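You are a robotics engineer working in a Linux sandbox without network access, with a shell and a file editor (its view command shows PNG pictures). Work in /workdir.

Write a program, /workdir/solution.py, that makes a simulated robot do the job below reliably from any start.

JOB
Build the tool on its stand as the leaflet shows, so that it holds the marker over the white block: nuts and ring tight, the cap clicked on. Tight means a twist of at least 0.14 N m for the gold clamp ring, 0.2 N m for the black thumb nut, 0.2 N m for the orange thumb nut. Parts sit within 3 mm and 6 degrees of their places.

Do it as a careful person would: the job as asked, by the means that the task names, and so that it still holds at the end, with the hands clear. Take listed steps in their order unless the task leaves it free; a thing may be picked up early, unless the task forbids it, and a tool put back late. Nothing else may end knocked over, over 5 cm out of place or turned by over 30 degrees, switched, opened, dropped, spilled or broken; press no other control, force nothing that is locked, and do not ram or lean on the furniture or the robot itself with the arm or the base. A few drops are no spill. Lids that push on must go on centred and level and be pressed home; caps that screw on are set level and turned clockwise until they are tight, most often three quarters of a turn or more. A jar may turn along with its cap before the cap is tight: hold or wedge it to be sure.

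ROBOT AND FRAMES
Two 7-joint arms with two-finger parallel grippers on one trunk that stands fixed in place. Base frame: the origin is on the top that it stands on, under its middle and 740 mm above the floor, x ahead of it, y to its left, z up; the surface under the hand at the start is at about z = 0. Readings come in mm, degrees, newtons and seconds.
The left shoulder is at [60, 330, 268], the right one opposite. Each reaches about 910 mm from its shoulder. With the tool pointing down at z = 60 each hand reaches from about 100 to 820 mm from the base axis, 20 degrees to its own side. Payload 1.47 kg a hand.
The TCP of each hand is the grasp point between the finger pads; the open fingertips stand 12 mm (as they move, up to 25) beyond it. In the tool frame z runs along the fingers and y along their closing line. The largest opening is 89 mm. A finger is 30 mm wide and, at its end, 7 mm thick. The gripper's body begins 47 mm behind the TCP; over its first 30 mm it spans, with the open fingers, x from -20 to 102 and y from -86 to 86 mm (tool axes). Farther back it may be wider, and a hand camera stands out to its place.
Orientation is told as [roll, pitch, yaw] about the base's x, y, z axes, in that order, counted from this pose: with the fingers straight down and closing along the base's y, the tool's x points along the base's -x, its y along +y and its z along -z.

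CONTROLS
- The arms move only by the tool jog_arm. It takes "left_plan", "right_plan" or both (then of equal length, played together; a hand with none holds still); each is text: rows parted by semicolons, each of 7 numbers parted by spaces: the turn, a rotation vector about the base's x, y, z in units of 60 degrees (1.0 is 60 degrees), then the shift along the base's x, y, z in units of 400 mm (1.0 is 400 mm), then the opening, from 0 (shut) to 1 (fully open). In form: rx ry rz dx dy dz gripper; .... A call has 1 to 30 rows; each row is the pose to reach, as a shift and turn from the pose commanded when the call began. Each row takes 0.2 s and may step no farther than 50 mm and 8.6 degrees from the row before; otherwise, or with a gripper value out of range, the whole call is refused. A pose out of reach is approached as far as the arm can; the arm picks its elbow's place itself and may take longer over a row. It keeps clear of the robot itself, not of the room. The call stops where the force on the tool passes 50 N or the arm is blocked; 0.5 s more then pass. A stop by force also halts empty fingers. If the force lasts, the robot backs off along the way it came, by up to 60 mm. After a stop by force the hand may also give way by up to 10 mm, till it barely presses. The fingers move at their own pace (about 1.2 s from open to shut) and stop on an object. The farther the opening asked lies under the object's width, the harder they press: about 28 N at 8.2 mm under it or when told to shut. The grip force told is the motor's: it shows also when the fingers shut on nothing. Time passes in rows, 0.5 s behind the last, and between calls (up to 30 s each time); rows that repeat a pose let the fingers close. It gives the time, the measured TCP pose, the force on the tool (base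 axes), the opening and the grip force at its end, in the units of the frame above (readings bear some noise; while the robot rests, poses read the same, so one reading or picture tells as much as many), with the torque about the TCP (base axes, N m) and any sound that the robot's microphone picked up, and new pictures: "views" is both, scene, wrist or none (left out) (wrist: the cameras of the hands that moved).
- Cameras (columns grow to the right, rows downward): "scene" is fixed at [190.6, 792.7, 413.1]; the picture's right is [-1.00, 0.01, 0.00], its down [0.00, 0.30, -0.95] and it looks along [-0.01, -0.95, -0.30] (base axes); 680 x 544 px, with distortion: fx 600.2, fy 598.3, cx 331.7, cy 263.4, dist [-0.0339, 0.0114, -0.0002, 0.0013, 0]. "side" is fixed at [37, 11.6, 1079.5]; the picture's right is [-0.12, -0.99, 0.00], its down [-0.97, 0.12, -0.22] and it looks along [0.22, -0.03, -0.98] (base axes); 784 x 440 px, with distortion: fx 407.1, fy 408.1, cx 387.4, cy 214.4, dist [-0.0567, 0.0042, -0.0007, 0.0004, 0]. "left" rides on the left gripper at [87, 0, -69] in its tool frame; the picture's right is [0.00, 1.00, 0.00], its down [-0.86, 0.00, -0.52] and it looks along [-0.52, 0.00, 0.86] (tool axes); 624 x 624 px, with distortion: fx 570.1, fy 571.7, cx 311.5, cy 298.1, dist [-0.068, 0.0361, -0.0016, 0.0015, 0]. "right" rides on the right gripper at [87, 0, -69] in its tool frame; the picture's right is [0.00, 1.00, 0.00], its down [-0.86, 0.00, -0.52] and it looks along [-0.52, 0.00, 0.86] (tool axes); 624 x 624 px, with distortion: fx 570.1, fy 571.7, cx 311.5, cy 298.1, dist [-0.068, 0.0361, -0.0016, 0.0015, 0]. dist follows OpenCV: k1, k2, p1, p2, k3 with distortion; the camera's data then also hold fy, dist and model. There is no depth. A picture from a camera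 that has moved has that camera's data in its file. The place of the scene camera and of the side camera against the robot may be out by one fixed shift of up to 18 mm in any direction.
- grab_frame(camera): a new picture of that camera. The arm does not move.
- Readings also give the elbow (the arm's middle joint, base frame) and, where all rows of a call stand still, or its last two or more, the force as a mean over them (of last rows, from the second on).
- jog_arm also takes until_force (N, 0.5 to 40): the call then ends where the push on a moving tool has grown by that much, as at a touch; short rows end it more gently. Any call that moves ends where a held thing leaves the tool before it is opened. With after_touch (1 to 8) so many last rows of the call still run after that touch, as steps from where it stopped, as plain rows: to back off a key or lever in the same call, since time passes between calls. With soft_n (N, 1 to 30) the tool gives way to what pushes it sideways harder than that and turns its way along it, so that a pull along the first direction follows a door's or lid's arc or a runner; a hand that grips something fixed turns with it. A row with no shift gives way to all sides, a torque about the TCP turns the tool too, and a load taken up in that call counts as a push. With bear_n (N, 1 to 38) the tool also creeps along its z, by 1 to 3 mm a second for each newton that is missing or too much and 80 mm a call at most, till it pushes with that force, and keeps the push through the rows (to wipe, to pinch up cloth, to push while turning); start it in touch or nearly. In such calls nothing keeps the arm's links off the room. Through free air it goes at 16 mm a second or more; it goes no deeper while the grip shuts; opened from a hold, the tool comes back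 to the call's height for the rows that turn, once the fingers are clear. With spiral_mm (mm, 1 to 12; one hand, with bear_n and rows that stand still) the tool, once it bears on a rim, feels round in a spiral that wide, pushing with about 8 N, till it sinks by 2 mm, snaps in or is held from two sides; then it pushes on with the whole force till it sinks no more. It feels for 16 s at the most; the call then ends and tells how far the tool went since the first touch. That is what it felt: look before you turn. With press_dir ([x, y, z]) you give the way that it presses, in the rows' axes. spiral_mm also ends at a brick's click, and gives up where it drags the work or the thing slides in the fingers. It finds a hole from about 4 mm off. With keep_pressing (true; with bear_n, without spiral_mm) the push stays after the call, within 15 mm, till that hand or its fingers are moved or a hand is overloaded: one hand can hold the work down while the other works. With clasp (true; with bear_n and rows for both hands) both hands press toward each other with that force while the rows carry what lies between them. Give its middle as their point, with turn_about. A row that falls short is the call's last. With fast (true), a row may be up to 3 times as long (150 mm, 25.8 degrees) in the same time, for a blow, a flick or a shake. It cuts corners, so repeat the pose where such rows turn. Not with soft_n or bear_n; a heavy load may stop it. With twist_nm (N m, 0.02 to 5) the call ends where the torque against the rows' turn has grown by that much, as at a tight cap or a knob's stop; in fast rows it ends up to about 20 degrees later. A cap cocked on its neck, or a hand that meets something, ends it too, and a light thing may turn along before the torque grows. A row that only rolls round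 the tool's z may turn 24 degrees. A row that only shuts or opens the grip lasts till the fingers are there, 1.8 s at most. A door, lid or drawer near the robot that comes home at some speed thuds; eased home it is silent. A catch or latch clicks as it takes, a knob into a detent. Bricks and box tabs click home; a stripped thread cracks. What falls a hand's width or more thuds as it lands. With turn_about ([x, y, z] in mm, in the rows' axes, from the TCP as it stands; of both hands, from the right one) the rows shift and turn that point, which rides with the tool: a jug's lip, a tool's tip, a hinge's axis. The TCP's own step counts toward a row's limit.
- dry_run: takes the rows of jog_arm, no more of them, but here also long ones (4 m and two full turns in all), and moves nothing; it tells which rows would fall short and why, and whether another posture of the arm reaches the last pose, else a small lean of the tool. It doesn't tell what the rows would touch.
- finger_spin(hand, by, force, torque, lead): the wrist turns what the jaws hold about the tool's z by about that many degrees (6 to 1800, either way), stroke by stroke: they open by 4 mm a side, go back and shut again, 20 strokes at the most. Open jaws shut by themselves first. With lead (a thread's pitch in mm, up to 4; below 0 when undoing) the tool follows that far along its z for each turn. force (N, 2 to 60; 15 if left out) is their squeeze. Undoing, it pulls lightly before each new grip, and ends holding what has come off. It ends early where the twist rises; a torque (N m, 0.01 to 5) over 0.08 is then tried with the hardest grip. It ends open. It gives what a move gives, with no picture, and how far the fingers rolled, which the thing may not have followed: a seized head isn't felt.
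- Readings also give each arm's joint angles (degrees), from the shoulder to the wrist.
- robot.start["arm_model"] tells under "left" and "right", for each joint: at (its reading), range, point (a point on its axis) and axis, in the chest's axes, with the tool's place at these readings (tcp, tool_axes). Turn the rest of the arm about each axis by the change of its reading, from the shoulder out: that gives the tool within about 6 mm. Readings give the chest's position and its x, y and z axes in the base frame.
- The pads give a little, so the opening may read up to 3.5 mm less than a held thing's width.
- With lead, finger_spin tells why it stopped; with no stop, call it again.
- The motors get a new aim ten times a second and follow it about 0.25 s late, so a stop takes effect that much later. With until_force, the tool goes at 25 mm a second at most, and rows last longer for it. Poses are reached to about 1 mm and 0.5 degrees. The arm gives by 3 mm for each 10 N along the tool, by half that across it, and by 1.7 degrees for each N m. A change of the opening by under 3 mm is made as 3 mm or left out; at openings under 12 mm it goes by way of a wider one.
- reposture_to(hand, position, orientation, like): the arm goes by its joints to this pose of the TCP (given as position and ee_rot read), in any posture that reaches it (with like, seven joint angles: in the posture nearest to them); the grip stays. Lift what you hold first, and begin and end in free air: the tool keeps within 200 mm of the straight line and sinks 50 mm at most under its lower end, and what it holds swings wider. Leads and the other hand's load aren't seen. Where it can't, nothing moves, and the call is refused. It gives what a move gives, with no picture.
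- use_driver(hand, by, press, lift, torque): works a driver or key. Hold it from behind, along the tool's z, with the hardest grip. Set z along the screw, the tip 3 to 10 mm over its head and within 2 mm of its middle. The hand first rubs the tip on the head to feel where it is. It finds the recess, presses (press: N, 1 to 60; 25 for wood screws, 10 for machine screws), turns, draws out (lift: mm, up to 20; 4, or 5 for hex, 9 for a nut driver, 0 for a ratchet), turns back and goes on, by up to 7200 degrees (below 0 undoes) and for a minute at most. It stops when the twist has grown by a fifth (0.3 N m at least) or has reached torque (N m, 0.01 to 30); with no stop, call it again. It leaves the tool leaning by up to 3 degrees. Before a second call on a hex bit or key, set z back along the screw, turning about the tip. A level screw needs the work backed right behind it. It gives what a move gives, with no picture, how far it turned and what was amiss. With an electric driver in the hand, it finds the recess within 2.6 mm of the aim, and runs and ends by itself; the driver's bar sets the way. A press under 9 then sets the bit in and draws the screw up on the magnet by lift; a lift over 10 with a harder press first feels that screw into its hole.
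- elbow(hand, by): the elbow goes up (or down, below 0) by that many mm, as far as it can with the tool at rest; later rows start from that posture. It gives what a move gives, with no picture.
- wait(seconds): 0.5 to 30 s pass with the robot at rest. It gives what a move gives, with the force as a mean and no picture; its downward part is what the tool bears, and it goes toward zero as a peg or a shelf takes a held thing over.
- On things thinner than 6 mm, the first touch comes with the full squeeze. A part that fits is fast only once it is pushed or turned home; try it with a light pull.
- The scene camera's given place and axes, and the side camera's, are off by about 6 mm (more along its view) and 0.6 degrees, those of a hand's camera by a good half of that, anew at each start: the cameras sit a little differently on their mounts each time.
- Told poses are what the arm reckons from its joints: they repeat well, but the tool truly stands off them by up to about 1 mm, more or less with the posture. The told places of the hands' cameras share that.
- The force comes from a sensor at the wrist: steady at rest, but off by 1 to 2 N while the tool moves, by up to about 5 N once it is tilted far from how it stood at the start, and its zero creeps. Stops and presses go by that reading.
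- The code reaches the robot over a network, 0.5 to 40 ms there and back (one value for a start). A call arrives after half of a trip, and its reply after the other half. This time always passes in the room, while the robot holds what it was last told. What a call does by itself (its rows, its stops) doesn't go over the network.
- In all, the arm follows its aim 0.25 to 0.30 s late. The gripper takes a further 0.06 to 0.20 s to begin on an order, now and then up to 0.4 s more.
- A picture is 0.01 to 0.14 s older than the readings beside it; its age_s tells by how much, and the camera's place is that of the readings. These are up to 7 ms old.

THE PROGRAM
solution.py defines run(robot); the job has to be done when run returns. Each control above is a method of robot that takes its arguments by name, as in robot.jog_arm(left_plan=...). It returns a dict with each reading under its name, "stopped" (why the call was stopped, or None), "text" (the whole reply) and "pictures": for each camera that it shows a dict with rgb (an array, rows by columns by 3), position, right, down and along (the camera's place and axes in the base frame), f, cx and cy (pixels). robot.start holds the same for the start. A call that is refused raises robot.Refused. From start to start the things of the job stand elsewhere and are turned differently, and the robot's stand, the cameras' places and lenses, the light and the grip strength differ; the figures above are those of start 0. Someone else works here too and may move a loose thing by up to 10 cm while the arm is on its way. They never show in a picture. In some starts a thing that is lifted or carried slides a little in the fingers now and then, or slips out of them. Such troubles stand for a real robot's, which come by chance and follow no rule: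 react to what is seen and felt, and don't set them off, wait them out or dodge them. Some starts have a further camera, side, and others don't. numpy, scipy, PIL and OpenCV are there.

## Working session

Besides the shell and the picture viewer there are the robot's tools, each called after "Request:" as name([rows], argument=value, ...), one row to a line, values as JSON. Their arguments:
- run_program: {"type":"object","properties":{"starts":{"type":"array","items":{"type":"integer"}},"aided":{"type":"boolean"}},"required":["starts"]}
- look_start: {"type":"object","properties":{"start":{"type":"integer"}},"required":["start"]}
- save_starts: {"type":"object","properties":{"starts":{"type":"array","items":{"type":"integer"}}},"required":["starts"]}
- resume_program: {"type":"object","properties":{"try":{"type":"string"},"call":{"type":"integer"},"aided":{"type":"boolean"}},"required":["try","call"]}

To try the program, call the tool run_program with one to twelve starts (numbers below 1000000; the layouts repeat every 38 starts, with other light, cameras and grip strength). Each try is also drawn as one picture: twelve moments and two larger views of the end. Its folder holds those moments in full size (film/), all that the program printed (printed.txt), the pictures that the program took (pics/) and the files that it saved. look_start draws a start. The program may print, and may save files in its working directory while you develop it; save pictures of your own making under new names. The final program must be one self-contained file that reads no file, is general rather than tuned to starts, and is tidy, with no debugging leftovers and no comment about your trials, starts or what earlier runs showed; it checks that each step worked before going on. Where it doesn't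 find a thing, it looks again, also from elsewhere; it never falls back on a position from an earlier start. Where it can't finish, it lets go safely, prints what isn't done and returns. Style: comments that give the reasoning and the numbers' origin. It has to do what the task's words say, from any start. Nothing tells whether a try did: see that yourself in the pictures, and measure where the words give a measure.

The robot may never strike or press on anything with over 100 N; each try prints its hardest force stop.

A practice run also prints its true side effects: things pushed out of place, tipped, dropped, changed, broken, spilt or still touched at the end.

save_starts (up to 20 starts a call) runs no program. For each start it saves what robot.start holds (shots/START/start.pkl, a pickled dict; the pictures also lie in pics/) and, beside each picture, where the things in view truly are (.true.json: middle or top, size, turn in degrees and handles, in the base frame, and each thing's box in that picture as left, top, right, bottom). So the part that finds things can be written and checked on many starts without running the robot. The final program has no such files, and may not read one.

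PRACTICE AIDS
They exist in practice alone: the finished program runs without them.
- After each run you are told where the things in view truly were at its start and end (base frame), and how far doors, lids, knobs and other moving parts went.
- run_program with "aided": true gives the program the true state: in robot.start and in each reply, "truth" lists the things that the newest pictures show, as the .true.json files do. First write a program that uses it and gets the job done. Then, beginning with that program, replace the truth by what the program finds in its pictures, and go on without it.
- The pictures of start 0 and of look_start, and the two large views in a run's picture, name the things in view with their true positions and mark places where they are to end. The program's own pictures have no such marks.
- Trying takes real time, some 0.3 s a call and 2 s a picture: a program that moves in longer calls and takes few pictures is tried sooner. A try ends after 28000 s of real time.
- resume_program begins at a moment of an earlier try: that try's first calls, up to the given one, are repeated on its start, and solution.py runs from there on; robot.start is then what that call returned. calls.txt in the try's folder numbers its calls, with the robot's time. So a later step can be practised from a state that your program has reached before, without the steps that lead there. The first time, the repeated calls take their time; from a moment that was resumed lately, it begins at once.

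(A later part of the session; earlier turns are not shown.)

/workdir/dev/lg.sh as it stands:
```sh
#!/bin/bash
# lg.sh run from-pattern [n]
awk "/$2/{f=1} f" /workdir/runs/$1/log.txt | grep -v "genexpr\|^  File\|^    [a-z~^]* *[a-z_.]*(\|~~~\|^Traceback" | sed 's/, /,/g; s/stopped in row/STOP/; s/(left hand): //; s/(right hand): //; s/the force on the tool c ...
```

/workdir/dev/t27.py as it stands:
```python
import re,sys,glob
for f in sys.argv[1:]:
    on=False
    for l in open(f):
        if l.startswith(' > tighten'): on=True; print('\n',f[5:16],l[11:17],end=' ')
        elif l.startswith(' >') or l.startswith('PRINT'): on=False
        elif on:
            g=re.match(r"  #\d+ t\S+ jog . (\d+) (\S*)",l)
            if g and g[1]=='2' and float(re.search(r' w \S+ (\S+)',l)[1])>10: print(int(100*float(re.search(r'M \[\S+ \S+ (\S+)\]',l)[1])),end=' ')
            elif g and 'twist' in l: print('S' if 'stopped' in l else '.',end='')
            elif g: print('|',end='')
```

Request:
run_program(starts=[26,20,19])

```text
start 26: the program ran to its end; ended at 1371 s after 733 calls; force stops 0; side effects: none; picture: runs/040_start26/film.png
truly, at the start (base frame, mm): block mount middle [222.0, -327.0, 17.0], turned 10.0 degrees; white sample block middle [481.0, -267.0, 21.0], turned 108.0 degrees; profile post middle [286.0, 210.0, 38.0], turned -24.0 degrees; profile post middle [403.0, 251.0, 38.0], turned 171.0 degrees; tool body middle [204.0, 340.0, 54.0], turned 92.0 degrees; guide rod middle [348.0, -100.0, 52.0], turned -83.0 degrees; coil spring middle [359.0, -173.0, 37.0], turned -84.0 degrees; guide rod middle [353.0, -139.0, 52.0], turned -83.0 degrees; coil spring middle [363.0, -208.0, 37.0], turned -84.0 degrees; marker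 carriage middle [41.0, -144.0, 18.0], turned -99.0 degrees; green spring plate middle [120.0, -149.0, 6.0], turned 132.0 degrees; tracing marker middle [371.0, -282.0, 84.0], turned -84.0 degrees; black thumb nut middle [342.0, 92.0, 8.0], turned -12.0 degrees; black thumb nut middle [398.0, 353.0, 8.0], turned 22.0 degrees; orange thumb nut middle [326.0, 365.0, 8.0], turned -6.0 degrees; gold clamp ring middle [322.0, -349.0, 8.0], turned -40.0 degrees
truly, at the end (base frame, mm): block mount middle [240.0, -100.0, 29.0], turned 90.0 degrees; white sample block middle [241.0, -100.0, 57.0], turned -90.0 degrees; profile post middle [240.0, 45.0, 49.0], turned 0.0 degrees; profile post middle [240.0, 99.0, 49.0], turned -180.0 degrees; tool body middle [241.0, 15.0, 141.0], turned -90.0 degrees; guide rod middle [255.0, -63.0, 138.0], turned 45.0 degrees; coil spring middle [226.0, -62.0, 158.0], turned 89.0 degrees; guide rod middle [227.0, -63.0, 138.0], turned -135.0 degrees; coil spring middle [254.0, -62.0, 158.0], turned 121.0 degrees; marker carriage middle [241.0, -88.0, 129.0], turned -90.0 degrees; green spring plate middle [241.0, -53.0, 182.0], turned -90.0 degrees; tracing marker middle [240.0, -112.0, 143.0], turned 12.0 degrees; black thumb nut middle [240.0, 45.0, 108.0], turned -117.0 degrees; black thumb nut middle [240.0, 100.0, 108.0], turned -58.0 degrees; orange thumb nut middle [241.0, -42.0, 195.0], turned 3.0 degrees; gold clamp ring middle [240.0, -111.0, 149.0], turned -155.0 degrees
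#731 built

start 20: the program ran to its end; ended at 1363 s after 718 calls; force stops 0; side effects: none; picture: runs/040_start20/film.png
truly, at the start (base frame, mm): block mount middle [411.0, -140.0, 17.0], turned -30.0 degrees; white sample block middle [399.0, -550.0, 21.0], turned -145.0 degrees; profile post middle [214.0, 131.0, 38.0], turned 176.0 degrees; profile post middle [407.0, -51.0, 38.0], turned 6.0 degrees; tool body middle [292.0, 277.0, 54.0], turned 86.0 degrees; guide rod middle [407.0, -244.0, 52.0], turned -94.0 degrees; coil spring middle [404.0, -318.0, 37.0], turned -94.0 degrees; guide rod middle [404.0, -284.0, 52.0], turned -94.0 degrees; coil spring middle [401.0, -353.0, 37.0], turned -94.0 degrees; marker carriage middle [560.0, -336.0, 18.0], turned -75.0 degrees; green spring plate middle [64.0, -101.0, 6.0], turned 55.0 degrees; tracing marker middle [396.0, -427.0, 84.0], turned -94.0 degrees; black thumb nut middle [356.0, 332.0, 8.0], turned 21.0 degrees; black thumb nut middle [437.0, 106.0, 8.0], turned -158.0 degrees; orange thumb nut middle [127.0, 168.0, 8.0], turned -153.0 degrees; gold clamp ring middle [236.0, -407.0, 8.0], turned -172.0 degrees
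truly, at the end (base frame, mm): block mount middle [290.0, -150.0, 29.0], turned 90.0 degrees; white sample block middle [291.0, -150.0, 57.0], turned -90.0 degrees; profile post middle [291.0, -5.0, 49.0], turned 180.0 degrees; profile post middle [291.0, 49.0, 49.0], turned 0.0 degrees; tool body middle [291.0, -35.0, 141.0], turned -90.0 degrees; guide rod middle [304.0, -113.0, 138.0], turned -15.0 degrees; coil spring middle [276.0, -112.0, 158.0], turned 87.0 degrees; guide rod middle [276.0, -113.0, 138.0], turned -75.0 degrees; coil spring middle [304.0, -113.0, 158.0], turned 118.0 degrees; marker carriage middle [290.0, -138.0, 129.0], turned -91.0 degrees; green spring plate middle [291.0, -103.0, 182.0], turned -90.0 degrees; tracing marker middle [289.0, -162.0, 143.0], turned -62.0 degrees; black thumb nut middle [290.0, 50.0, 108.0], turned -108.0 degrees; black thumb nut middle [290.0, -5.0, 108.0], turned 90.0 degrees; orange thumb nut middle [291.0, -92.0, 195.0], turned 43.0 degrees; gold clamp ring middle [289.0, -162.0, 149.0], turned -125.0 degrees
#716 built

start 19: the program ran to its end; ended at 1841 s after 1018 calls; force stops 0; side effects: none; picture: runs/040_start19/film.png
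truly, at the start (base frame, mm): block mount middle [216.0, -302.0, 17.0], turned -98.0 degrees; white sample block middle [350.0, -547.0, 21.0], turned -1.0 degrees; profile post middle [327.0, 264.0, 38.0], turned 150.0 degrees; profile post middle [299.0, 165.0, 38.0], turned 170.0 degrees; tool body middle [115.0, 41.0, 54.0], turned -83.0 degrees; guide rod middle [357.0, -261.0, 52.0], turned -83.0 degrees; coil spring middle [367.0, -334.0, 37.0], turned -83.0 degrees; guide rod middle [361.0, -301.0, 52.0], turned -83.0 degrees; coil spring middle [371.0, -369.0, 37.0], turned -83.0 degrees; marker carriage middle [151.0, -175.0, 18.0], turned -147.0 degrees; green spring plate middle [445.0, -146.0, 6.0], turned 25.0 degrees; tracing marker middle [380.0, -443.0, 84.0], turned -83.0 degrees; black thumb nut middle [413.0, 249.0, 8.0], turned -30.0 degrees; black thumb nut middle [238.0, 315.0, 8.0], turned 152.0 degrees; orange thumb nut middle [126.0, 239.0, 8.0], turned -81.0 degrees; gold clamp ring middle [528.0, -266.0, 8.0], turned -7.0 degrees
truly, at the end (base frame, mm): block mount middle [290.0, -150.0, 29.0], turned 91.0 degrees; white sample block middle [290.0, -150.0, 57.0], turned -89.0 degrees; profile post middle [290.0, -5.0, 49.0], turned 0.0 degrees; profile post middle [290.0, 50.0, 49.0], turned 0.0 degrees; tool body middle [290.0, -35.0, 141.0], turned -90.0 degrees; guide rod middle [276.0, -113.0, 138.0], turned 103.0 degrees; coil spring middle [276.0, -112.0, 158.0], turned 89.0 degrees; guide rod middle [304.0, -114.0, 138.0], turned 105.0 degrees; coil spring middle [304.0, -114.0, 158.0], turned 123.0 degrees; marker carriage middle [289.0, -139.0, 129.0], turned -92.0 degrees; green spring plate middle [290.0, -103.0,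 182.0], turned -91.0 degrees; tracing marker middle [288.0, -162.0, 143.0], turned -119.0 degrees; black thumb nut middle [290.0, 50.0, 108.0], turned 59.0 degrees; black thumb nut middle [290.0, -5.0, 108.0], turned 43.0 degrees; orange thumb nut middle [290.0, -92.0, 195.0], turned 115.0 degrees; gold clamp ring middle [288.0, -162.0, 149.0], turned 156.0 degrees
#312 the black nut does not get tight
#738 the orange nut slipped out of the fingers
#747 found orange nut [405.2 131.7 12.9 y-123.3 t90.0]
#924 the ring does not go in
#1016 built
```

```bash
cd /workdir; sed -i "s/ w \\\\S+ (\\\\S+)',l)/ w \\\\S+ (\\\\S+)',l)/" dev/t27.py; python dev/t27.py runs/040_*/log.txt | cut -c1-520; cat /tmp/mc_n.txt | cut -c1-330
```

```text
 040_start19 black  |||.|.|.|.|.|.|.|.|.|.|.|S|15 18 17 10 9 7 15 15 16 16 20 17 26 23 20 10 15 12 11 2 |13 22 28 21 23 20 13 14 11 7 7 18 18 23 18 9 18 17 7 10 |4 13 22 21 24 ||||
 040_start19 black  |||S|19 20 18 17 14 11 8 8 13 28 23 25 21 14 10 14 5 4 10 22 |26 23 21 20 18 12 12 7 12 19 25 25 18 11 18 15 6 8 7 |26 26 25 15 20 13 ||||
 040_start19 black  |||2 |0 |-3 |-1 |-1 |-2 |-4 |1 |-5 |-1 |0 |-2 |-3 |-2 |-1 |-3 |-2 |-2 |-2 |1 |-1 |-3 |-1 |1 |-1 |-1 |-3 |-3 |-4 |1 |-3 |1 |1 |-4 |-3 |-1 |.|.|.|.|.|.|.|.|.|.|.|.|.|.|.|.|.|S|0 8 9 20 13 25 17 15 15 11 15 14 11 |14 12 10 4 0 10 22 16 14 11 4 14 4 |18 15 13 8 7 5 11 25 22 17 12 12 14 |17 11 15 12 8 6 |11 ||
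 040_start19 orange |||.|.|.|.|.|.|.|.|.|.|.|S|16 20 24 26 24 21 17 14 15 12 11 8 10 18 26 23 21 20 19 16 |13 10 4 14 19 25 21 18 19 14 11 12 8 4 18 24 24 22 18 19 |14 11 10 7 10 ||||
 040_start19 ring
 |||.|.|.|.|.|.|.|.|.|.|.|.|.|.|.|.|S|15 18 21 23 ||
 040_start20 black  |||.|.|.|.|.|.|.|.|.|.|S|13 12 14 19 15 24 17 18 19 11 10 10 7 12 23 25 22 18 27 24 |18 17 14 10 2 17 23 35 ||
 040_start20 black  |||3 |0 |2 |1 |-1 |3 |1 |-1 |1 |-1 |4 |1 |2 |0 |1 |2 |3 |0 |0 |3 |1 |0 |1 |2 |3 |1 |1 |1 |0 |3 |1 |-1 |.|.|.|.|.|.|.|.|.|.|.|.|.|.|.|S|16 11 20 25 19 22 17 14 16 9 3 12 21 23 35 ||
 040_start20 orange |||.|.|.|.|.|.|.|.|.|.|.|S|14 21 19 19 18 16 12 11 20 24 25 27 33 33 32 28 24 24 21 19 |18 10 18 24 34 32 30 25 23 20 20 16 10 18 27 35 28 30 24 21 |22 16 14 11 23 ||||
 040_start20 ring
 |||.|.|.|.|.|.|.|.|.|.|.|.|.|.|.|.|S|25 24 21 17 12 6 22 27 ||
 040_start26 black  |||.|.|.|.|.|.|.|.|.|.|S|6 8 11 10 14 9 11 11 17 17 17 19 30 32 ||
 040_start26 black  |||1 |3 |0 |2 |2 |3 |0 |2 |-1 |3 |0 |3 |2 |-1 |3 |3 |1 |-1 |0 |3 |0 |2 |-1 |3 |3 |3 |2 |-2 |2 |3 |-1 |-2 |.|.|.|.|.|.|.|.|.|.|.|.|.|.|S|9 5 6 8 11 9 20 17 22 23 26 28 28 33 ||
 040_start26 orange |||.|.|.|.|.|.|.|.|.|.|.|S|9 12 16 19 25 19 16 15 12 7 18 25 25 30 27 34 ||
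 040_start26 ring
 |||.|.|.|.|.|.|.|.|.|.|.|.|.|.|.|.|S|15 15 11 0 10 16 19 21 ||
N 0 mou r8.7 | blo r2.8 | pos l0.1 | pos l7.2/-30,l0.1 | bod l1.2 | bla l0.6,Tl0.6:180 | bla l1.5,Tl1.2:45 | rod l0.5,P0.5 | rod r0.8,P0.5 | car r2.4 | spr r1.0 | spr r1.2 | pla r1.1 | ora l0.7,Tr0.7:180 | mar r0.6,P0.0 | rin r9.5/-30(9s),r2.4,Tl0.8:60 | cap r0.8,P0.0
N 1 mou r1.0 | blo r8.0/-30,r0.0 | pos l0.9 | pos l6.9/-15,l0.1 | bod l0.0 | bla l0.6,Tl0.6:180 | bla r1.8,Tl1.2:45 | rod l0.5,P0.5 | rod l0.8,P0.5 | car l2.2 | spr l1.0 | spr l1.2 | pla r3.1 | ora l1.5,Tl0.7:180 | mar r0.6,P0.0 | rin r2.4,Tr0.8:60 | cap l0.8,P0.0
N 2 mou l1.0 | blo r2.0 | pos l1.5 | pos l1.4 | bod l6.7/-15,l0.0 | bla l0.9,Tl0.9:180 | bla l1.5,Tl1.5:45 | rod l0.5,P0.5 | rod r0.8,P0.5 | car l8.2/-30,l0.7 | spr l1.0 | spr l1.2 | pla l9.0/30,l0.3 | ora l0.7,Tl0.7:180 | mar l0.6,P0.0 | rin r0.8,Tr0.8:60 | cap l0.8,P0.0
N 3 mou l1.0 | blo r11.0/-30,r2.9 | pos l3.0 | pos l11.2/-30,r4.2 | bod l0.0 | bla l0.6,Tr0.6:180 | bla r1.4,Tl1.2:45 | rod r0.5,P0.5 | rod r0.8,P0.5 | car r0.7 | spr l1.0 | spr r1.2 | pla r5.5 | ora l0.7,Tr0.7:180 | mar r0.6,P0.0 | rin r1.8,Tr0.8:60 | cap r0.8,P0.0
N 4 mou r1.0 | blo l4.8 | pos l5.2 | pos l3.9 | bod l1.4 | bla l3.5,Tl3.5:180 | bla l10.3/-15(12s),l3.2,Tl3.2:40 | rod l0.5,P0.5 | rod l0.8,P0.5 | car l0.7 | spr l1.0 | spr r1.2 | pla l0.3 | ora l0.9,Tl0.7:180 | mar l0.6,P0.0 | rin r4.3,Tl0.8:60 | cap l0.8,P0.0
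N 5 mou r2.1 | blo r0.4 | pos l0.1 | pos l0.8 | bod l3.4 | bla l0.6,Tl0.6:180 | bla r1.2,Tr1.2:40 | rod r0.5,P0.5 | rod r0.8,P0.5 | car r0.7 | spr r1.0 | spr r1.2 | pla r0.3 | ora r0.7,Tr0.7:180 | mar r0.6,P0.0 | rin r5.7,Tr0.8:60 | cap r0.8,P0.0
N 6 mou r1.0 | blo r0.0 | pos l0.9 | pos l0.5 | bod l5.7 | bla l0.6,Tl0.6:180 | bla l1.2,Tl1.2:45 | rod l0.5,P0.5 | rod l0.8,P0.5 | car r6.6 | spr l1.0 | spr l1.2 | pla l2.2 | ora r0.7,Tl0.7:180 | mar r0.6,P0.0 | rin r0.8,Tl0.8:60 | cap l0.8,P0.0
N 7 mou r9.3/-30(18s),l2.3 | blo r1.1 | pos r0.1 | pos r0.1 | bod l4.3 | bla r0.6,Tr0.6:180 | bla l1.4,Tr1.2:40 | rod r0.5,P0.5 | rod r0.8,P0.5 | car r2.4 | spr r1.0 | spr r1.2 | pla r0.3 | ora l1.6,Tr0.7:180 | mar r0.6,P0.0 | rin r0.9,Tr0.8:60 | cap r0.8,P0.0
N 8 mou r8.0/-30,r1.0 | blo r7.7 | pos r0.1 | pos l0.1 | bod l4.2 | bla l7.6/-30(17s),l0.6,Tr0.6:180 | bla l8.5/-30(8s),l1.2,Tr1.2:40 | rod r0.5,P0.5 | rod r0.8,P0.5 | car r1.0 | spr l1.0 | spr r1.2 | pla l0.3 | ora r0.7,Tr0.7:180 | mar r0.6,P0.0 | rin r3.5,Tr0.8:60 | cap r0.8,P0.0
N 9 mou r9.5 | blo r3.7 | pos r0.1 | pos r0.1 | bod l8.0 | bla r0.6,Tr0.6:180 | bla l10.7/30(11s),r1.2,Tr1.2:40 | rod r0.5,P0.5 | rod r0.8,P0.5 | car r2.2 | spr r1.0 | spr r1.2 | pla r6.2 | ora r0.7,Tr0.7:180 | mar r0.6,P0.0 | rin r0.8,Tr0.8:60 | cap r0.8,P0.0
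N 10 mou r11.6/-30(8s),r4.5 | blo r2.2 | pos l0.1 | pos r0.2 | bod r0.0 | bla l0.6,Tl0.6:180 | bla r8.6/-30(8s),r1.2,Tr1.2:45 | rod r0.5,P0.5 | rod r0.8,P0.5 | car r0.8 | spr r1.0 | spr r1.2 | pla r10.2/30,r0.3 | ora r4.5,Tr0.7:180 | mar r0.6,P0.0 | rin r1.2,Tr0.8:60 | cap r0.8,P0.0
N 11 mou l2.7 | blo r6.7 | pos l0.1 | pos r0.1 | bod l11.3/-15,l2.5 | bla l0.6,Tl0.6:180 | bla l1.2,Tl1.2:45 | rod r0.5,P0.5 | rod r0.8,P0.5 | car r0.7 | spr r1.0 | spr r1.2 | pla r0.4 | ora l0.7,Tl0.7:180 | mar r0.6,P0.0 | rin r2.7,Tr0.8:60 | cap r0.8,P0.0
N 12 mou r8.1/-30,r1.0 | blo r11.0/-30,r0.0 | pos l0.1 | pos l3.5 | bod l9.3/-30,l2.2 | bla l0.6,Tr0.6:180 | bla l8.4/-30(8s),l1.2,Tl1.2:45 | rod l0.5,P0.5 | rod l0.8,P0.5 | car r3.2 | spr l1.0 | spr l1.2 | pla l0.3 | ora l0.7,Tl0.7:180 | mar r0.6,P0.0 | rin r2.7,Tr0.8:60 | cap r0.8,P0.0
N 13 mou l1.5 | blo r0.0 | pos l1.5 | pos l1.4 | bod l1.6 | bla l0.9,Tl0.9:180 | bla l1.5,Tl1.5:45 | rod l0.5,P0.5 | rod r0.8,P0.5 | car l9.8/-30,r0.7 | spr l1.0 | spr r1.2 | pla r7.8/-30,l0.3 | ora l0.8,Tl0.7:180 | mar l0.6,P0.0 | rin l0.8,Tl0.8:60 | cap l0.8,P0.0
N 14 mou l1.2 | blo r3.5 | pos l0.1 | pos l2.5 | bod l0.0 | bla r0.6,Tl0.6:180 | bla l7.5(13s),l1.2,Tl1.2:45 | rod l0.5,P0.5 | rod l0.8,P0.5 | car r3.0 | spr l1.0 | spr r1.2 | pla r0.5 | ora l8.8/-30(10s),l0.7,Tl0.7:180 | mar r0.6,P0.0 | rin r4.9,Tr0.8:60 | cap r0.8,P0.0
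N 15 mou l3.6 | blo r3.3 | pos r0.1 | pos l7.2/-30,l0.2 | bod r0.6 | bla r0.6,Tl0.6:180 | bla l9.2/-30(8s),r1.2,Tr1.2:40 | rod r0.5,P0.5 | rod r0.8,P0.5 | car r9.1/30,r0.7 | spr r1.0 | spr r1.2 | pla r11.6/-15,r0.3 | ora l5.6,Tr0.7:180 | mar r0.6,P0.0 | rin r0.8,Tr0.8:60 | cap r0.8,P0.0
N 16 mou r8.1/-30,r1.0 | blo r3.9 | pos l0.1 | pos r0.1 | bod l6.0,r0.0 | bla r1.3,Tl0.6:180 | bla r5.7(11s),Tr1.2:40 | rod r0.5,P0.5 | rod r0.8,P0.5 | car r5.2 | spr r1.0 | spr r1.2 | pla r8.0/-30,r0.3 | ora l1.4,Tr0.7:180 | mar r0.6,P0.0 | rin r1.6,Tr0.8:60 | cap r0.8,P0.0
N 17 mou l1.0 | blo l0.0 | pos l0.1 | pos l0.1 | bod l4.4 | bla l0.6,Tl0.6:180 | bla l1.2,Tl1.2:45 | rod l0.5,P0.5 | rod r0.8,P0.5 | car r2.2 | spr l1.0 | spr l1.2 | pla r7.1/-15,r0.3 | ora l0.7,Tl0.7:180 | mar r0.6,P0.0 | rin r8.1/-30,r0.8,Tr0.8:60 | cap l0.8,P0.0
N 18 mou r2.9 | blo r6.1 | pos r0.1 | pos l0.1 | bod l4.4 | bla r0.6,Tr0.6:180 | bla l1.2,Tl1.2:45 | rod l0.5,P0.5 | rod r0.8,P0.5 | car r0.7 | spr l1.0 | spr r1.2 | pla l2.5 | ora r0.7,Tr0.7:180 | mar r0.6,P0.0 | rin r0.8,Tr0.8:60 | cap r0.8,P0.0
N 19 mou r8.2/-30,r1.0 | blo r0.0 | pos r0.1 | pos l0.1 | bod r8.5,r2.5 | bla l0.6,Tl0.6:180 | bla l8.0/-15,r1.2,Tr1.2:40 | rod r0.5,P0.5 | rod r0.8,P0.5 | car r7.7 | spr r1.0 | spr r1.2 | pla l0.3 | ora l8.6/-30(9s),r0.7,Tr0.7:180 | mar r0.6,P0.0 | rin r0.8,Tr0.8:60 | cap r0.8,P0.0
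N 20 mou l1.0 | blo r0.0 | pos l0.1 | pos l0.7 | bod l1.7 | bla l0.6,Tl0.6:180 | bla r1.2,Tl1.2:45 | rod l0.5,P0.5 | rod r0.8,P0.5 | car r2.5 | spr r1.0 | spr r1.2 | pla r3.9 | ora l7.5/-15(9s),r0.7,Tr0.7:180 | mar r0.6,P0.0 | rin r7.3,Tr0.8:60 | cap r0.8,P0.0
N 21 mou l1.0 | blo r9.5/-30,l0.0 | pos l0.1 | pos l0.1 | bod r0.1 | bla l2.2,Tl0.6:180 | bla l3.2,Tr1.2:40 | rod r0.5,P0.5 | rod r0.8,P0.5 | car r8.3/-30,r1.1 | spr r1.0 | spr r1.2 | pla r0.3 | ora l9.5/-30(10s),r0.7,Tr0.7:180 | mar r0.6,P0.0 | rin r0.8,Tr0.8:60 | cap r0.8,P0.0
N 22 mou l2.3 | blo r9.2/-30,r0.8 | pos l0.1 | pos l7.6/-30,l0.1 | bod l3.6 | bla r0.6,Tr0.6:180 | bla l1.2,Tl1.2:45 | rod l0.5,P0.5 | rod r0.8,P0.5 | car l2.9 | spr l1.0 | spr r1.2 | pla l0.3 | ora l0.7,Tr0.7:180 | mar r0.6,P0.0 | rin r0.8,Tr0.8:60 | cap r0.8,P0.0
N 23 mou l1.0 | blo r7.6/-30,l0.4 | pos l0.1 | pos l4.5 | bod l0.0 | bla r0.6,Tl0.6:180 | bla l8.3/-30,l1.2,Tl1.2:45 | rod l0.5,P0.5 | rod r0.8,P0.5 | car r2.5 | spr l1.0 | spr r1.2 | pla r0.3 | ora r11.7/-45(10s),l0.7,Tl0.7:180 | mar r0.6,P0.0 | rin r7.9/-30,r0.8,Tr0.8:60 | cap r0.8,P0.0
N 24 mou r1.0 | blo r0.1 | pos l0.1 | pos l0.5 | bod l11.5/-30,l2.3 | bla l0.6,Tr0.6:180 | bla r1.3,Tr1.2:40 | rod r0.5,P0.5 | rod r0.8,P0.5 | car r1.9 | spr l1.0 | spr r1.2 | pla l0.3 | ora r1.0,Tr0.7:180 | mar r0.6,P0.0 | rin r7.9/-30,r0.8,Tr0.8:60 | cap r0.8,P0.0
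N 25 mou r7.4/-15,r1.0 | blo r1.4 | pos l2.3 | pos l7.8/-30,l0.7 | bod l0.0 | bla l0.6,Tl0.6:180 | bla l2.7,Tl1.2:45 | rod r0.5,P0.5 | rod r0.8,P0.5 | car r1.7 | spr r1.0 | spr r1.2 | pla r2.5 | ora r0.7,Tr0.7:180 | mar r0.6,P0.0 | rin l0.8,Tr0.8:60 | cap r0.8,P0.0
N 26 mou r8.0/-30,l1.0 | blo r0.0 | pos l0.1 | pos l0.6 | bod l8.7/-15,r0.0 | bla l0.6,Tl0.6:180 | bla l1.2,Tl1.2:45 | rod r0.5,P0.5 | rod r0.8,P0.5 | car r7.1 | spr r1.0 | spr r1.2 | pla r7.2/15,r0.4 | ora l1.0,Tr0.7:180 | mar r0.6,P0.0 | rin r1.4,Tr0.8:60 | cap r0.8,P0.0
N 27 mou r8.1/-30(9s),l1.0 | blo r8.1/30,l0.0 | pos l0.1 | pos r0.1 | bod l7.2/-30,r0.0 | bla l0.6,Tl0.6:180 | bla r1.2,Tr1.2:40 | rod r0.5,P0.5 | rod r0.8,P0.5 | car r3.9 | spr r1.0 | spr r1.2 | pla r0.3 | ora l0.7,Tr0.7:180 | mar r0.6,P0.0 | rin r0.8,Tr0.8:60 | cap r0.8,P0.0
N 28 mou r1.0 | blo r0.0 | pos l0.9 | pos l1.1 | bod l0.0 | bla l0.6,Tl0.6:180 | bla l1.2,Tl1.2:45 | rod l0.5,P0.5 | rod l0.8,P0.5 | car l0.7 | spr l1.0 | spr l1.2 | pla l0.3 | ora l2.5,Tl0.7:180 | mar l0.6,P0.0 | rin r7.1/-15,l0.8,Tl0.8:60 | cap l0.8,P0.0
N 29 mou l1.0 | blo l0.0 | pos l0.9 | pos l2.4 | bod l0.1 | bla l0.6,Tl0.6:180 | bla l9.5/-30(12s),l1.2,Tl1.2:45 | rod l0.5,P0.5 | rod l0.8,P0.5 | car l6.5/-15,l0.7 | spr l1.0 | spr l1.2 | pla r1.7 | ora r0.7,Tl0.7:180 | mar l0.6,P0.0 | rin r0.8,Tl0.8:60 | cap l0.8,P0.0
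N 30 mou r5.7 | blo r2.3 | pos l0.1 | pos r0.5 | bod r0.0 | bla l0.6,Tl0.6:180 | bla r1.2,Tr1.2:40 | rod r0.5,P0.5 | rod r0.8,P0.5 | car r0.7 | spr r1.0 | spr r1.2 | pla r0.3 | ora r1.1,Tr0.7:180 | mar r0.6,P0.0 | rin r1.7,Tr0.8:60 | cap r0.8,P0.0
N 31 mou l1.0 | blo l0.7 | pos l0.9 | pos l7.5/-30,l0.1 | bod l0.0 | bla l0.6,Tl0.6:180 | bla l4.8,Tl1.2:45 | rod l0.5,P0.5 | rod l0.8,P0.5 | car r0.7 | spr l1.0 | spr l1.2 | pla r9.7/-30,r1.6 | ora l0.7,Tl0.7:180 | mar l0.6,P0.0 | rin l10.1/-30(8s),r2.5,Tl0.8:60 | cap l0.8,P0.0
N 32 mou r1.0 | blo r0.0 | pos l0.9 | pos l10.8/-45,r0.5 | bod l0.5 | bla l0.6,Tl0.6:180 | bla l10.1/-30(10s),r2.9,Tl1.2:45 | rod l0.5,P0.5 | rod r0.8,P0.5 | car r4.9 | spr l1.0 | spr l1.2 | pla r8.3/-30,l0.3 | ora r0.7,Tl0.7:180 | mar r0.6,P0.0 | rin r9.3/-30(10s),l0.8,Tl0.8:60 | cap r0.8,P0.0
N 33 mou r1.9 | blo r7.2/-30,r0.0 | pos r0.1 | pos l0.1 | bod l7.7/-15,r0.0 | bla r0.6,Tl0.6:180 | bla l1.5,Tr1.2:40 | rod r0.5,P0.5 | rod r0.8,P0.5 | car r0.7 | spr r1.0 | spr r1.2 | pla r2.0 | ora r0.7,Tr0.7:180 | mar r0.6,P0.0 | rin r0.8,Tr0.8:60 | cap r0.8,P0.0
N 34 mou l1.0 | blo r8.5/-30,l0.0 | pos l0.9 | pos l0.1 | bod l4.0 | bla l9.0/-15(26s),l2.4,Tl0.6:180 | bla l13.9/-30(15s),r2.9,Tl1.2:45 | rod l0.5,P0.5 | rod l0.8,P0.5 | car r1.7 | spr l1.0 | spr r1.2 | pla l2.0 | ora l0.7,Tl0.7:180 | mar r0.6,P0.0 | rin l1.1,Tl0.8:60 | cap l0.8,P0.0
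N 35 mou l1.0 | blo r0.0 | pos r0.1 | pos l0.1 | bod l3.2 | bla r0.6,Tr0.6:180 | bla l8.3/-30(10s),l1.2,Tl1.2:45 | rod l0.5,P0.5 | rod l0.8,P0.5 | car r8.0/-30,r0.8 | spr l1.0 | spr l1.2 | pla r0.5 | ora l4.7,Tr0.7:180 | mar r0.7,P0.0 | rin r2.6,Tr0.8:60 | cap l0.8,P0.0
N 36 mou r1.1 | blo r1.9 | pos l0.2 | pos l0.1 | bod l0.0 | bla l1.4,Tl0.6:180 | bla l8.7/-30(11s),l1.2,Tl1.2:45 | rod l0.5,P0.5 | rod l0.8,P0.5 | car l2.4 | spr l1.0 | spr l1.2 | pla l1.4 | ora r1.5,Tl0.7:180 | mar r0.6,P0.0 | rin r1.2,Tr0.8:60 | cap l0.8,P0.0
N 37 mou l9.2/-30,l1.9 | blo r1.0 | pos l0.1 | pos l8.1/-30,l0.6 | bod l0.0 | bla r0.6,Tl0.6:180 | bla l1.4,Tl1.2:45 | rod r0.5,P0.5 | rod r0.8,P0.5 | car r0.7 | spr r1.0 | spr l1.2 | pla r3.0 | ora l0.7,Tl0.7:180 | mar r0.6,P0.0 | rin r0.9,Tr0.8:60 | cap l0.8,P0.0
```

```bash
cd /workdir; W=215 dev/lg.sh 040_start19 "STEP 15" 130 | cut -c1-200 | sed 's/ q [-0-9,]*//'
```

```text
STEP 15 ring at call 892
  PLAN ring cost 0.9 (0.6s) right pick 0.0 pitch 0 graze False open 44 thing [527.5 -267.3 0.0 y-0.9 t0.0] spot None
  #893 t1530/1927 jog r 2  [289.1,-162.5,331.5] [0.1,-0.1,-0.2] F [-0.2,0.3,0.3] M [-0.04,-0.02,-0.01] w 43.1 0.0
  #894 t1536/1931 rep r 1  [527.5,-267.0,142.2] [0.0,-0.1,59.1] F [-0.1,0.3,0.3] M [-0.04,-0.01,-0.01] w 43.1 0.1
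  #895 look right
    fit relocate ring sup 0.80 d [0.43 1.26 0.  ] [ 0.  -0.  -2.4]
  #896 t1537/1933 jog r 4  [527.4,-266.0,43.1] [0.0,-0.1,59.2] F [-0.2,0.4,0.1] M [-0.06,-0.01,-0.01] w 43.1 0.1
  #897 look right
    fit relocate ring sup 0.86 d [-0.08  0.56 -0.  ] [-0.    0.    4.58]
  #898 t1538/1935 jog r 2  [527.8,-265.9,43.5] [-0.1,-0.1,59.2] F [0.0,0.4,0.2] M [-0.06,0.01,-0.01] w 43.1 0.0
  #899 t1540/1936 jog r 5 {'until_force': 8} [528.2,-265.2,27.2] [0.0,-0.1,59.2] F [0.0,0.4,0.3] M [-0.06,0.01,-0.01] w 43.1 0.0
  #900 t1541/1938 jog r 2  [528.2,-265.3,27.2] [0.0,-0.1,59.2] F [0.0,0.2,0.3] M [-0.04,0.0,-0.01] w 27.6 21.2
  #901 look right
    fit take ring sup 0.97 d [-0.16 -0.27 -0.  ] [-0.    0.   -0.01]
    fit take ring sup 0.97 d [0.04 0.   0.01] [-0.01  0.32  0.  ]
  #902 t1543/1942 jog r 6  [527.8,-265.8,142.6] [0.0,-0.1,59.2] F [0.1,0.3,0.0] M [-0.05,0.02,-0.01] w 27.6 20.8
 > install ring
  #903 t1548/1950 rep r 1  [289.6,-163.1,264.0] [0.1,-0.2,-90.1] F [-0.1,0.3,0.0] M [-0.04,-0.01,-0.01] w 27.6 21.1
  #904 look right
    fit measure_hold ring sup 0.85 d [-0.04  0.01  0.02] [-0.04 -0.21  0.01]
    fit measure_work stand sup 0.84 d [ 0.38  0.2  -0.  ] [ 0.01  0.   -0.04]
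    fit measure_work carriage sup 0.88 d [ 0.03  0.29 -0.  ] [ 0.   -0.   -0.01]
    fit measure_work carriage sup 0.88 d [ 1.27  0.29 -0.  ] [0.   0.   0.57]
    fit measure_work carriage sup 0.87 d [-1.23  0.28 -0.  ] [ 0.   -0.01 -0.55]
 > lower ring
  #905 t1549/1955 jog r 5  [289.8,-162.5,234.3] [0.2,0.0,-60.1] F [-0.1,0.4,0.0] M [-0.04,-0.01,0.0] w 27.6 20.8
  #906 t1553/1960 jog r 24 {'until_force': 6} [291.0,-162.6,200.7] [0.2,0.0,-60.2] F [-0.2,0.1,1.5] M [-0.04,0.01,-0.01] w 27.6 21.0 STOP 15 force
  #907 look right
    fit measure_hold ring sup 0.71 d [-0.04  0.    0.02] [-0.01 -0.13  0.01]
  #908 t1571/2001 jog r 2 {'bear_n': 8,'spiral_mm': 2.5} [292.3,-159.8,198.6] [0.3,-0.4,-61.6] F [-1.8,-2.5,9.1] M [-0.08,0.07,0.0] w 27.2 21.3 the right tool went since the 
  #909 t1572/2003 jog r 2  [289.9,-162.3,201.9] [0.0,0.0,-58.8] F [-0.1,0.3,0.1] M [-0.04,-0.02,-0.01] w 27.2 20.8
  #910 t1573/2006 jog r 14 {'until_force': 6} [290.2,-161.9,198.8] [0.3,0.1,-58.9] F [0.0,0.3,1.0] M [-0.04,-0.01,-0.01] w 27.2 21.3 STOP 5 force
  #911 look right
    fit measure_hold ring sup 0.55 d [-2.37  0.16 -0.05] [-0.08 -1.49  0.01]
  #912 t1591/2044 jog r 2 {'bear_n': 8,'spiral_mm': 2.5} [292.7,-163.1,198.1] [0.2,0.0,-58.0] F [-1.3,-0.3,8.1] M [-0.02,0.0,-0.02] w 27.2 20.3 the right tool went since the 
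  #913 t1592/2045 jog r 2  [288.3,-161.5,201.4] [-0.2,1.5,-61.1] F [0.0,0.1,0.0] M [-0.01,-0.01,-0.01] w 27.2 21.0
  #914 t1593/2049 jog r 14 {'until_force': 6} [288.7,-161.9,198.7] [0.1,1.4,-61.1] F [-0.1,-0.1,1.7] M [-0.02,-0.05,-0.02] w 27.2 20.9 STOP 5 force
  #915 look right
    fit measure_hold ring sup 0.61 d [-0.23 -0.08 -0.04] [ 0.06 -1.09  0.01]
  #916 t1610/2086 jog r 2 {'bear_n': 8,'spiral_mm': 2.5} [291.6,-160.8,198.2] [-0.3,1.2,-60.5] F [-0.7,-0.5,6.2] M [-0.07,0.01,-0.02] w 27.2 20.9 the right tool went since th
  #917 t1612/2090 jog r 2  [288.3,-161.3,201.4] [-0.1,2.6,-60.5] F [0.0,0.1,-0.1] M [-0.01,-0.01,-0.02] w 27.2 21.0
  #918 t1613/2094 jog r 14 {'until_force': 6} [289.3,-161.7,198.7] [-0.1,2.5,-60.5] F [-0.1,-0.2,1.2] M [-0.01,-0.04,-0.02] w 27.2 21.3 STOP 5 force
  #919 look right
    fit measure_hold ring sup 0.63 d [-0.1  -0.01 -0.04] [ 0.05 -0.69  0.01]
  #920 t1630/2130 jog r 2 {'bear_n': 8,'spiral_mm': 2.5} [288.4,-159.4,198.8] [0.4,2.4,-60.9] F [0.6,-3.1,8.2] M [-0.11,-0.04,-0.01] w 27.2 20.9 the right tool went since the
  #921 t1631/2131 jog r 2  [287.2,-160.5,201.8] [-0.3,2.5,-59.9] F [0.0,0.2,0.2] M [-0.03,-0.02,-0.02] w 27.2 21.1
  #922 t1633/2134 jog r 14 {'until_force': 6} [290.8,-160.7,198.6] [-0.2,2.4,-60.0] F [-0.1,-0.4,1.7] M [0.0,-0.01,-0.01] w 27.2 21.3 STOP 5 force
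  #923 look right
    fit measure_hold ring sup 0.55 d [-0.22  0.07 -0.04] [-0.02 -0.97 -0.01]
  #924 t1650/2170 jog r 2 {'bear_n': 8,'spiral_mm': 2.5} [290.9,-158.6,198.8] [0.1,2.3,-59.2] F [-0.8,-3.2,9.1] M [-0.15,0.03,-0.01] w 27.2 21.2 the right tool went since the
PRINT the ring does not go in
 > recover
  #925 t1652/2172 jog r 4  [289.4,-158.6,265.0] [0.0,2.8,-60.2] F [-0.2,0.1,0.2] M [-0.02,-0.03,-0.02] w 27.2 21.3
 > set_down
  #926 t1657/2178 rep r 1  [529.7,-262.5,142.2] [-0.2,2.6,59.5] F [-0.1,0.3,0.3] M [-0.05,-0.02,0.0] w 27.2 21.3
  #927 look right
    fit measure_hold ring sup 0.86 d [ 0.24  0.02 -0.06] [ 0.   -1.78 -0.  ]
  #928 t1658/2180 jog r 3  [529.3,-262.7,72.7] [-0.2,4.2,59.1] F [-0.1,0.4,0.4] M [-0.06,-0.03,0.0] w 27.2 20.9
  #929 t1661/2183 jog r 11 {'until_force': 6} [527.4,-265.9,31.9] [-0.1,4.3,59.1] F [-0.3,0.6,0.2] M [-0.09,-0.04,0.0] w 27.2 20.7
  #930 t1663/2186 jog r 11 {'until_force': 3} [528.0,-265.7,26.3] [-0.2,4.2,59.2] F [-0.1,0.4,1.0] M [-0.06,-0.03,0.0] w 27.2 21.2 STOP 9 force
  #931 t1664/2186 jog r 2  [528.0,-265.7,26.3] [-0.2,4.2,59.2] F [-0.1,0.5,0.7] M [-0.08,-0.03,0.0] w 43.5 0.0
  #932 t1666/2188 jog r 6  [530.4,-261.5,142.4] [-0.2,4.2,59.2] F [-0.3,0.6,0.7] M [-0.09,-0.06,0.0] w 43.5 0.0
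  PLAN ring cost 1.0 (0.5s) right pick 0.0 pitch 0 graze False open 44 thing [528.1 -265.5 0.0 y59.1 t0.0] spot None
  #933 t1673/2191 rep r 1  [527.9,-265.4,142.0] [-0.2,0.0,-45.9] F [0.0,0.2,0.6] M [-0.03,-0.01,-0.01] w 43.5 0.0
  #934 look right
    fit relocate ring sup 0.55 d [-0.8  -1.47  0.  ] [-0.    0.   -0.76]
    search ring 30 [(0.57,[-0.8,-1.5])]
  #935 t1674/2193 jog r 4  [527.4,-266.9,43.7] [-0.1,0.0,-46.0] F [0.1,0.3,0.7] M [-0.05,0.01,-0.01] w 43.5 0.0
  #936 look right
    fit relocate ring sup 0.86 d [-0.11  0.35  0.  ] [-0.   -0.    0.79]
  #937 t1675/2195 jog r 2  [527.9,-266.3,43.4] [-0.2,0.0,-46.0] F [0.2,0.4,0.7] M [-0.06,0.02,-0.01] w 43.5 0.1
  #938 t1677/2195 jog r 5 {'until_force': 8} [527.6,-266.6,27.3] [-0.1,0.0,-46.0] F [0.0,0.4,0.6] M [-0.06,-0.01,-0.01] w 43.5 0.1
  #939 t1678/2196 jog r 2  [527.4,-266.7,27.0] [-0.1,0.0,-46.0] F [-0.1,0.3,0.6] M [-0.05,-0.01,0.0] w 27.9 21.1
  #940 look right
    fit take ring sup 0.94 d [-0.04  0.07 -0.  ] [-0.   -0.   -0.01]
    fit take ring sup 0.92 d [-0.03  0.01  0.02] [-0.05 -0.11  0.01]
  #941 t1680/2199 jog r 6  [527.0,-266.4,142.6] [-0.2,0.0,-46.0] F [0.0,0.3,0.3] M [-0.05,-0.01,-0.01] w 27.9 21.2
 > install ring
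  #942 t1686/2205 rep r 1  [289.8,-161.8,263.8] [-0.2,-0.1,89.8] F [-0.1,0.2,0.4] M [-0.04,-0.02,-0.01] w 27.9 20.8
  #943 look right
    fit measure_hold ring sup 0.79 d [-0.    0.02  0.01] [-0.07  0.23  0.01]
    fit measure_work stand sup 0.85 d [ 0.19 -0.16 -0.  ] [-0.01 -0.01 -0.08]
    fit measure_work carriage sup 0.88 d [-0.11  0.3   0.  ] [ 0.   -0.01  0.07]
    fit measure_work carriage sup 0.89 d [1.38 0.29 0.  ] [ 0.   -0.    0.08]
    fit measure_work carriage sup 0.89 d [-1.59  0.29  0.  ] [ 0.   -0.01  0.05]
 > lower ring
  #944 t1688/2208 jog r 5  [289.5,-161.4,234.0] [-0.4,0.3,119.4] F [-0.2,0.3,0.5] M [-0.06,-0.04,0.0] w 27.9 21.1
  #945 t1694/2215 jog r 24 {'until_force': 6} [289.9,-162.0,170.8] [-0.3,0.3,119.8] F [-0.2,0.0,1.1] M [-0.08,-0.03,-0.01] w 27.9 20.8 STOP 24 force
  #946 t1696/2219 jog r 5 {'bear_n': 5} [290.1,-162.0,170.3] [-0.4,-0.1,59.6] F [-1.2,-3.4,6.0] M [-0.13,0.09,0.02] w 27.9 21.1
  #947 t1697/2221 jog r 4  [289.6,-161.6,172.7] [-0.5,-0.2,59.8] F [0.2,0.4,-2.1] M [-0.1,-0.05,-0.01] w 27.9 20.4
  #948 t1698/2223 jog r 2  [289.9,-161.6,172.0] [-0.4,-0.4,59.8] F [0.1,-0.1,0.7] M [-0.01,-0.05,-0.02] w 27.9 20.9
  #949 t1700/2225 jog r 2  [289.9,-161.6,171.9] [-0.4,-0.4,59.8] F [0.1,0.1,0.7] M [-0.02,0.01,-0.01] w 35.1 0.1
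  #950 t1702/2226 jog r 6  [289.6,-161.6,285.1] [-0.4,-0.4,59.7] F [0.2,0.2,0.6] M [-0.05,0.02,-0.02] w 35.1 0.1
 > tighten ring
  #951 t1703/2227 rep r 1  [289.7,-162.0,264.0] [-0.3,0.1,89.7] F [0.0,0.3,0.6] M [-0.05,-0.01,0.0] w 35.1 0.0
  #952 look right
    fit measure_work stand sup 0.85 d [-0.  -0.2 -0. ] [ 0.   -0.01  0.03]
    fit measure_work carriage sup 0.92 d [-0.03 -0.21 -0.  ] [-0.   -0.    0.08]
    fit measure_work carriage sup 0.92 d [ 1.43 -0.21 -0.  ] [-0.   -0.    0.02]
    fit measure_work carriage sup 0.93 d [-1.49 -0.22 -0.  ] [-0.   -0.    0.14]
  #953 t1705/2229 jog r 5  [289.8,-162.0,195.3] [0.2,0.2,119.8] F [0.1,0.3,0.6] M [-0.06,0.01,-0.01] w 35.1 0.1
  #954 t1707/2230 jog r 7 {'until_force': 8} [289.9,-162.2,170.3] [0.1,0.2,119.8] F [0.0,0.2,0.6] M [-0.05,0.0,0.0] w 35.1 0.1
  #955 t1709/2232 jog r 4  [290.0,-162.2,170.6] [0.1,0.2,119.8] F [0.0,0.2,0.7] M [-0.04,-0.01,0.0] w 27.9 21.0
  #956 t1710/2235 jog r 3 {'twist_nm': 0.1} [289.7,-162.4,170.4] [0.1,0.2,59.8] F [-0.6,0.3,0.6] M [-0.05,0.02,0.01] w 27.9 21.0
  #957 t1713/2237 jog r 6  [289.4,-162.0,170.5] [0.1,0.1,120.0] F [-0.1,0.3,0.8] M [-0.06,0.01,0.01] w 27.9 21.3
  #958 t1715/2242 jog r 8 {'twist_nm': 0.1} [289.4,-162.2,170.6] [-0.3,0.2,59.7] F [-0.4,0.2,1.2] M [0.01,0.05,0.01] w 27.9 20.9
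  #959 t1719/2245 jog r 6  [289.6,-162.5,169.9] [-0.1,0.1,119.7] F [0.1,0.3,0.6] M [-0.08,-0.01,-0.01] w 27.9 21.1
  #960 t1721/2249 jog r 8 {'twist_nm': 0.1} [289.3,-162.4,169.8] [0.0,0.0,59.7] F [-0.5,0.5,0.6] M [-0.09,0.0,0.02] w 27.9 21.5
  #961 t1724/2252 jog r 6  [289.3,-162.2,169.7] [0.0,0.0,120.1] F [-0.3,0.4,0.6] M [-0.07,-0.03,0.01] w 27.9 20.8
  #962 t1726/2258 jog r 8 {'twist_nm': 0.1} [288.9,-162.1,169.6] [-0.2,0.0,59.9] F [-0.9,1.1,0.9] M [-0.01,0.09,0.02] w 27.9 21.3
  #963 t1729/2261 jog r 6  [289.5,-162.4,169.5] [-0.1,0.0,120.0] F [-0.2,0.4,0.6] M [-0.05,-0.01,0.01] w 27.9 20.8
  #964 t1731/2265 jog r 8 {'twist_nm': 0.1} [290.0,-162.7,169.2] [0.0,-0.1,59.9] F [-0.9,0.4,0.7] M [-0.07,-0.02,0.02] w 27.9 21.4
  #965 t1734/2268 jog r 6  [289.5,-162.4,169.2] [0.0,-0.1,120.1] F [-0.4,0.3,0.8] M [-0.07,-0.02,0.0] w 27.9 20.6
  #966 t1736/2274 jog r 8 {'twist_nm': 0.1} [289.4,-162.2,169.3] [0.0,-0.1,60.0] F [-0.4,0.5,0.7] M [-0.07,0.04,0.0] w 27.9 20.8
  #967 t1739/2277 jog r 6  [289.3,-162.2,169.1] [0.0,-0.1,119.9] F [-0.2,0.5,1.0] M [-0.07,-0.02,0.0] w 27.9 20.7
  #968 t1741/2283 jog r 8 {'twist_nm': 0.1} [289.3,-162.2,169.0] [0.1,0.1,59.7] F [-0.4,0.3,0.6] M [-0.09,0.02,0.01] w 27.9 20.8
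  #969 t1744/2286 jog r 6  [289.7,-162.4,169.0] [0.0,0.0,119.9] F [-0.2,0.5,0.5] M [-0.06,-0.01,0.0] w 27.9 20.6
  #970 t1746/2293 jog r 8 {'twist_nm': 0.1} [289.7,-161.9,168.8] [0.1,0.0,59.9] F [0.2,0.0,0.5] M [-0.05,-0.01,-0.02] w 27.9 20.3
  #971 t1749/2296 jog r 6  [289.4,-161.8,168.9] [0.1,0.0,119.9] F [-0.3,0.2,0.8] M [-0.04,0.0,0.0] w 27.9 20.9
  #972 t1751/2302 jog r 8 {'twist_nm': 0.1} [289.4,-162.2,168.8] [0.0,0.1,60.0] F [-0.3,0.3,0.6] M [-0.07,0.04,0.01] w 27.9 20.9
  #973 t1754/2305 jog r 6  [289.5,-162.1,168.8] [0.0,0.0,120.1] F [-0.1,0.4,0.7] M [-0.06,-0.02,0.0] w 27.9 21.4
  #974 t1756/2311 jog r 8 {'twist_nm': 0.1} [289.0,-162.3,168.6] [0.1,-0.1,59.9] F [-0.6,0.3,0.7] M [-0.06,-0.03,0.01] w 27.9 20.6
  #975 t1760/2314 jog r 6  [289.7,-162.5,168.2] [-0.3,0.1,120.0] F [-0.3,0.2,0.8] M [-0.09,-0.03,0.0] w 27.9 20.7
  #976 t1762/2321 jog r 8 {'twist_nm': 0.1} [289.5,-162.6,168.0] [-0.2,-0.1,59.7] F [-0.3,0.3,0.6] M [-0.04,-0.04,0.01] w 27.9 21.0
  #977 t1764/2324 jog r 6  [289.7,-162.8,167.9] [-0.2,0.0,120.1] F [-0.1,0.2,0.5] M [-0.06,-0.03,0.0] w 27.9 20.7
  #978 t1767/2331 jog r 8 {'twist_nm': 0.1} [289.6,-162.7,167.7] [-0.1,-0.1,59.9] F [-0.1,0.3,0.6] M [-0.09,-0.04,0.0] w 27.9 21.1
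  #979 t1770/2335 jog r 6  [289.5,-162.6,167.7] [-0.1,-0.1,120.0] F [-0.4,0.6,0.8] M [-0.07,-0.02,0.01] w 27.9 21.2
  #980 t1772/2342 jog r 8 {'twist_nm': 0.1} [289.6,-162.1,167.8] [0.0,-0.1,60.0] F [-0.1,0.4,0.6] M [-0.12,-0.03,0.0] w 27.9 21.2
  #981 t1775/2345 jog r 6  [289.8,-161.8,167.9] [-0.1,-0.1,120.1] F [-0.3,0.5,0.8] M [-0.06,-0.05,0.0] w 27.9 20.7
  #982 t1777/2352 jog r 8 {'twist_nm': 0.1} [289.7,-162.2,167.7] [0.1,-0.2,59.6] F [-1.1,0.7,0.8] M [-0.08,-0.05,0.02] w 27.9 20.9
```

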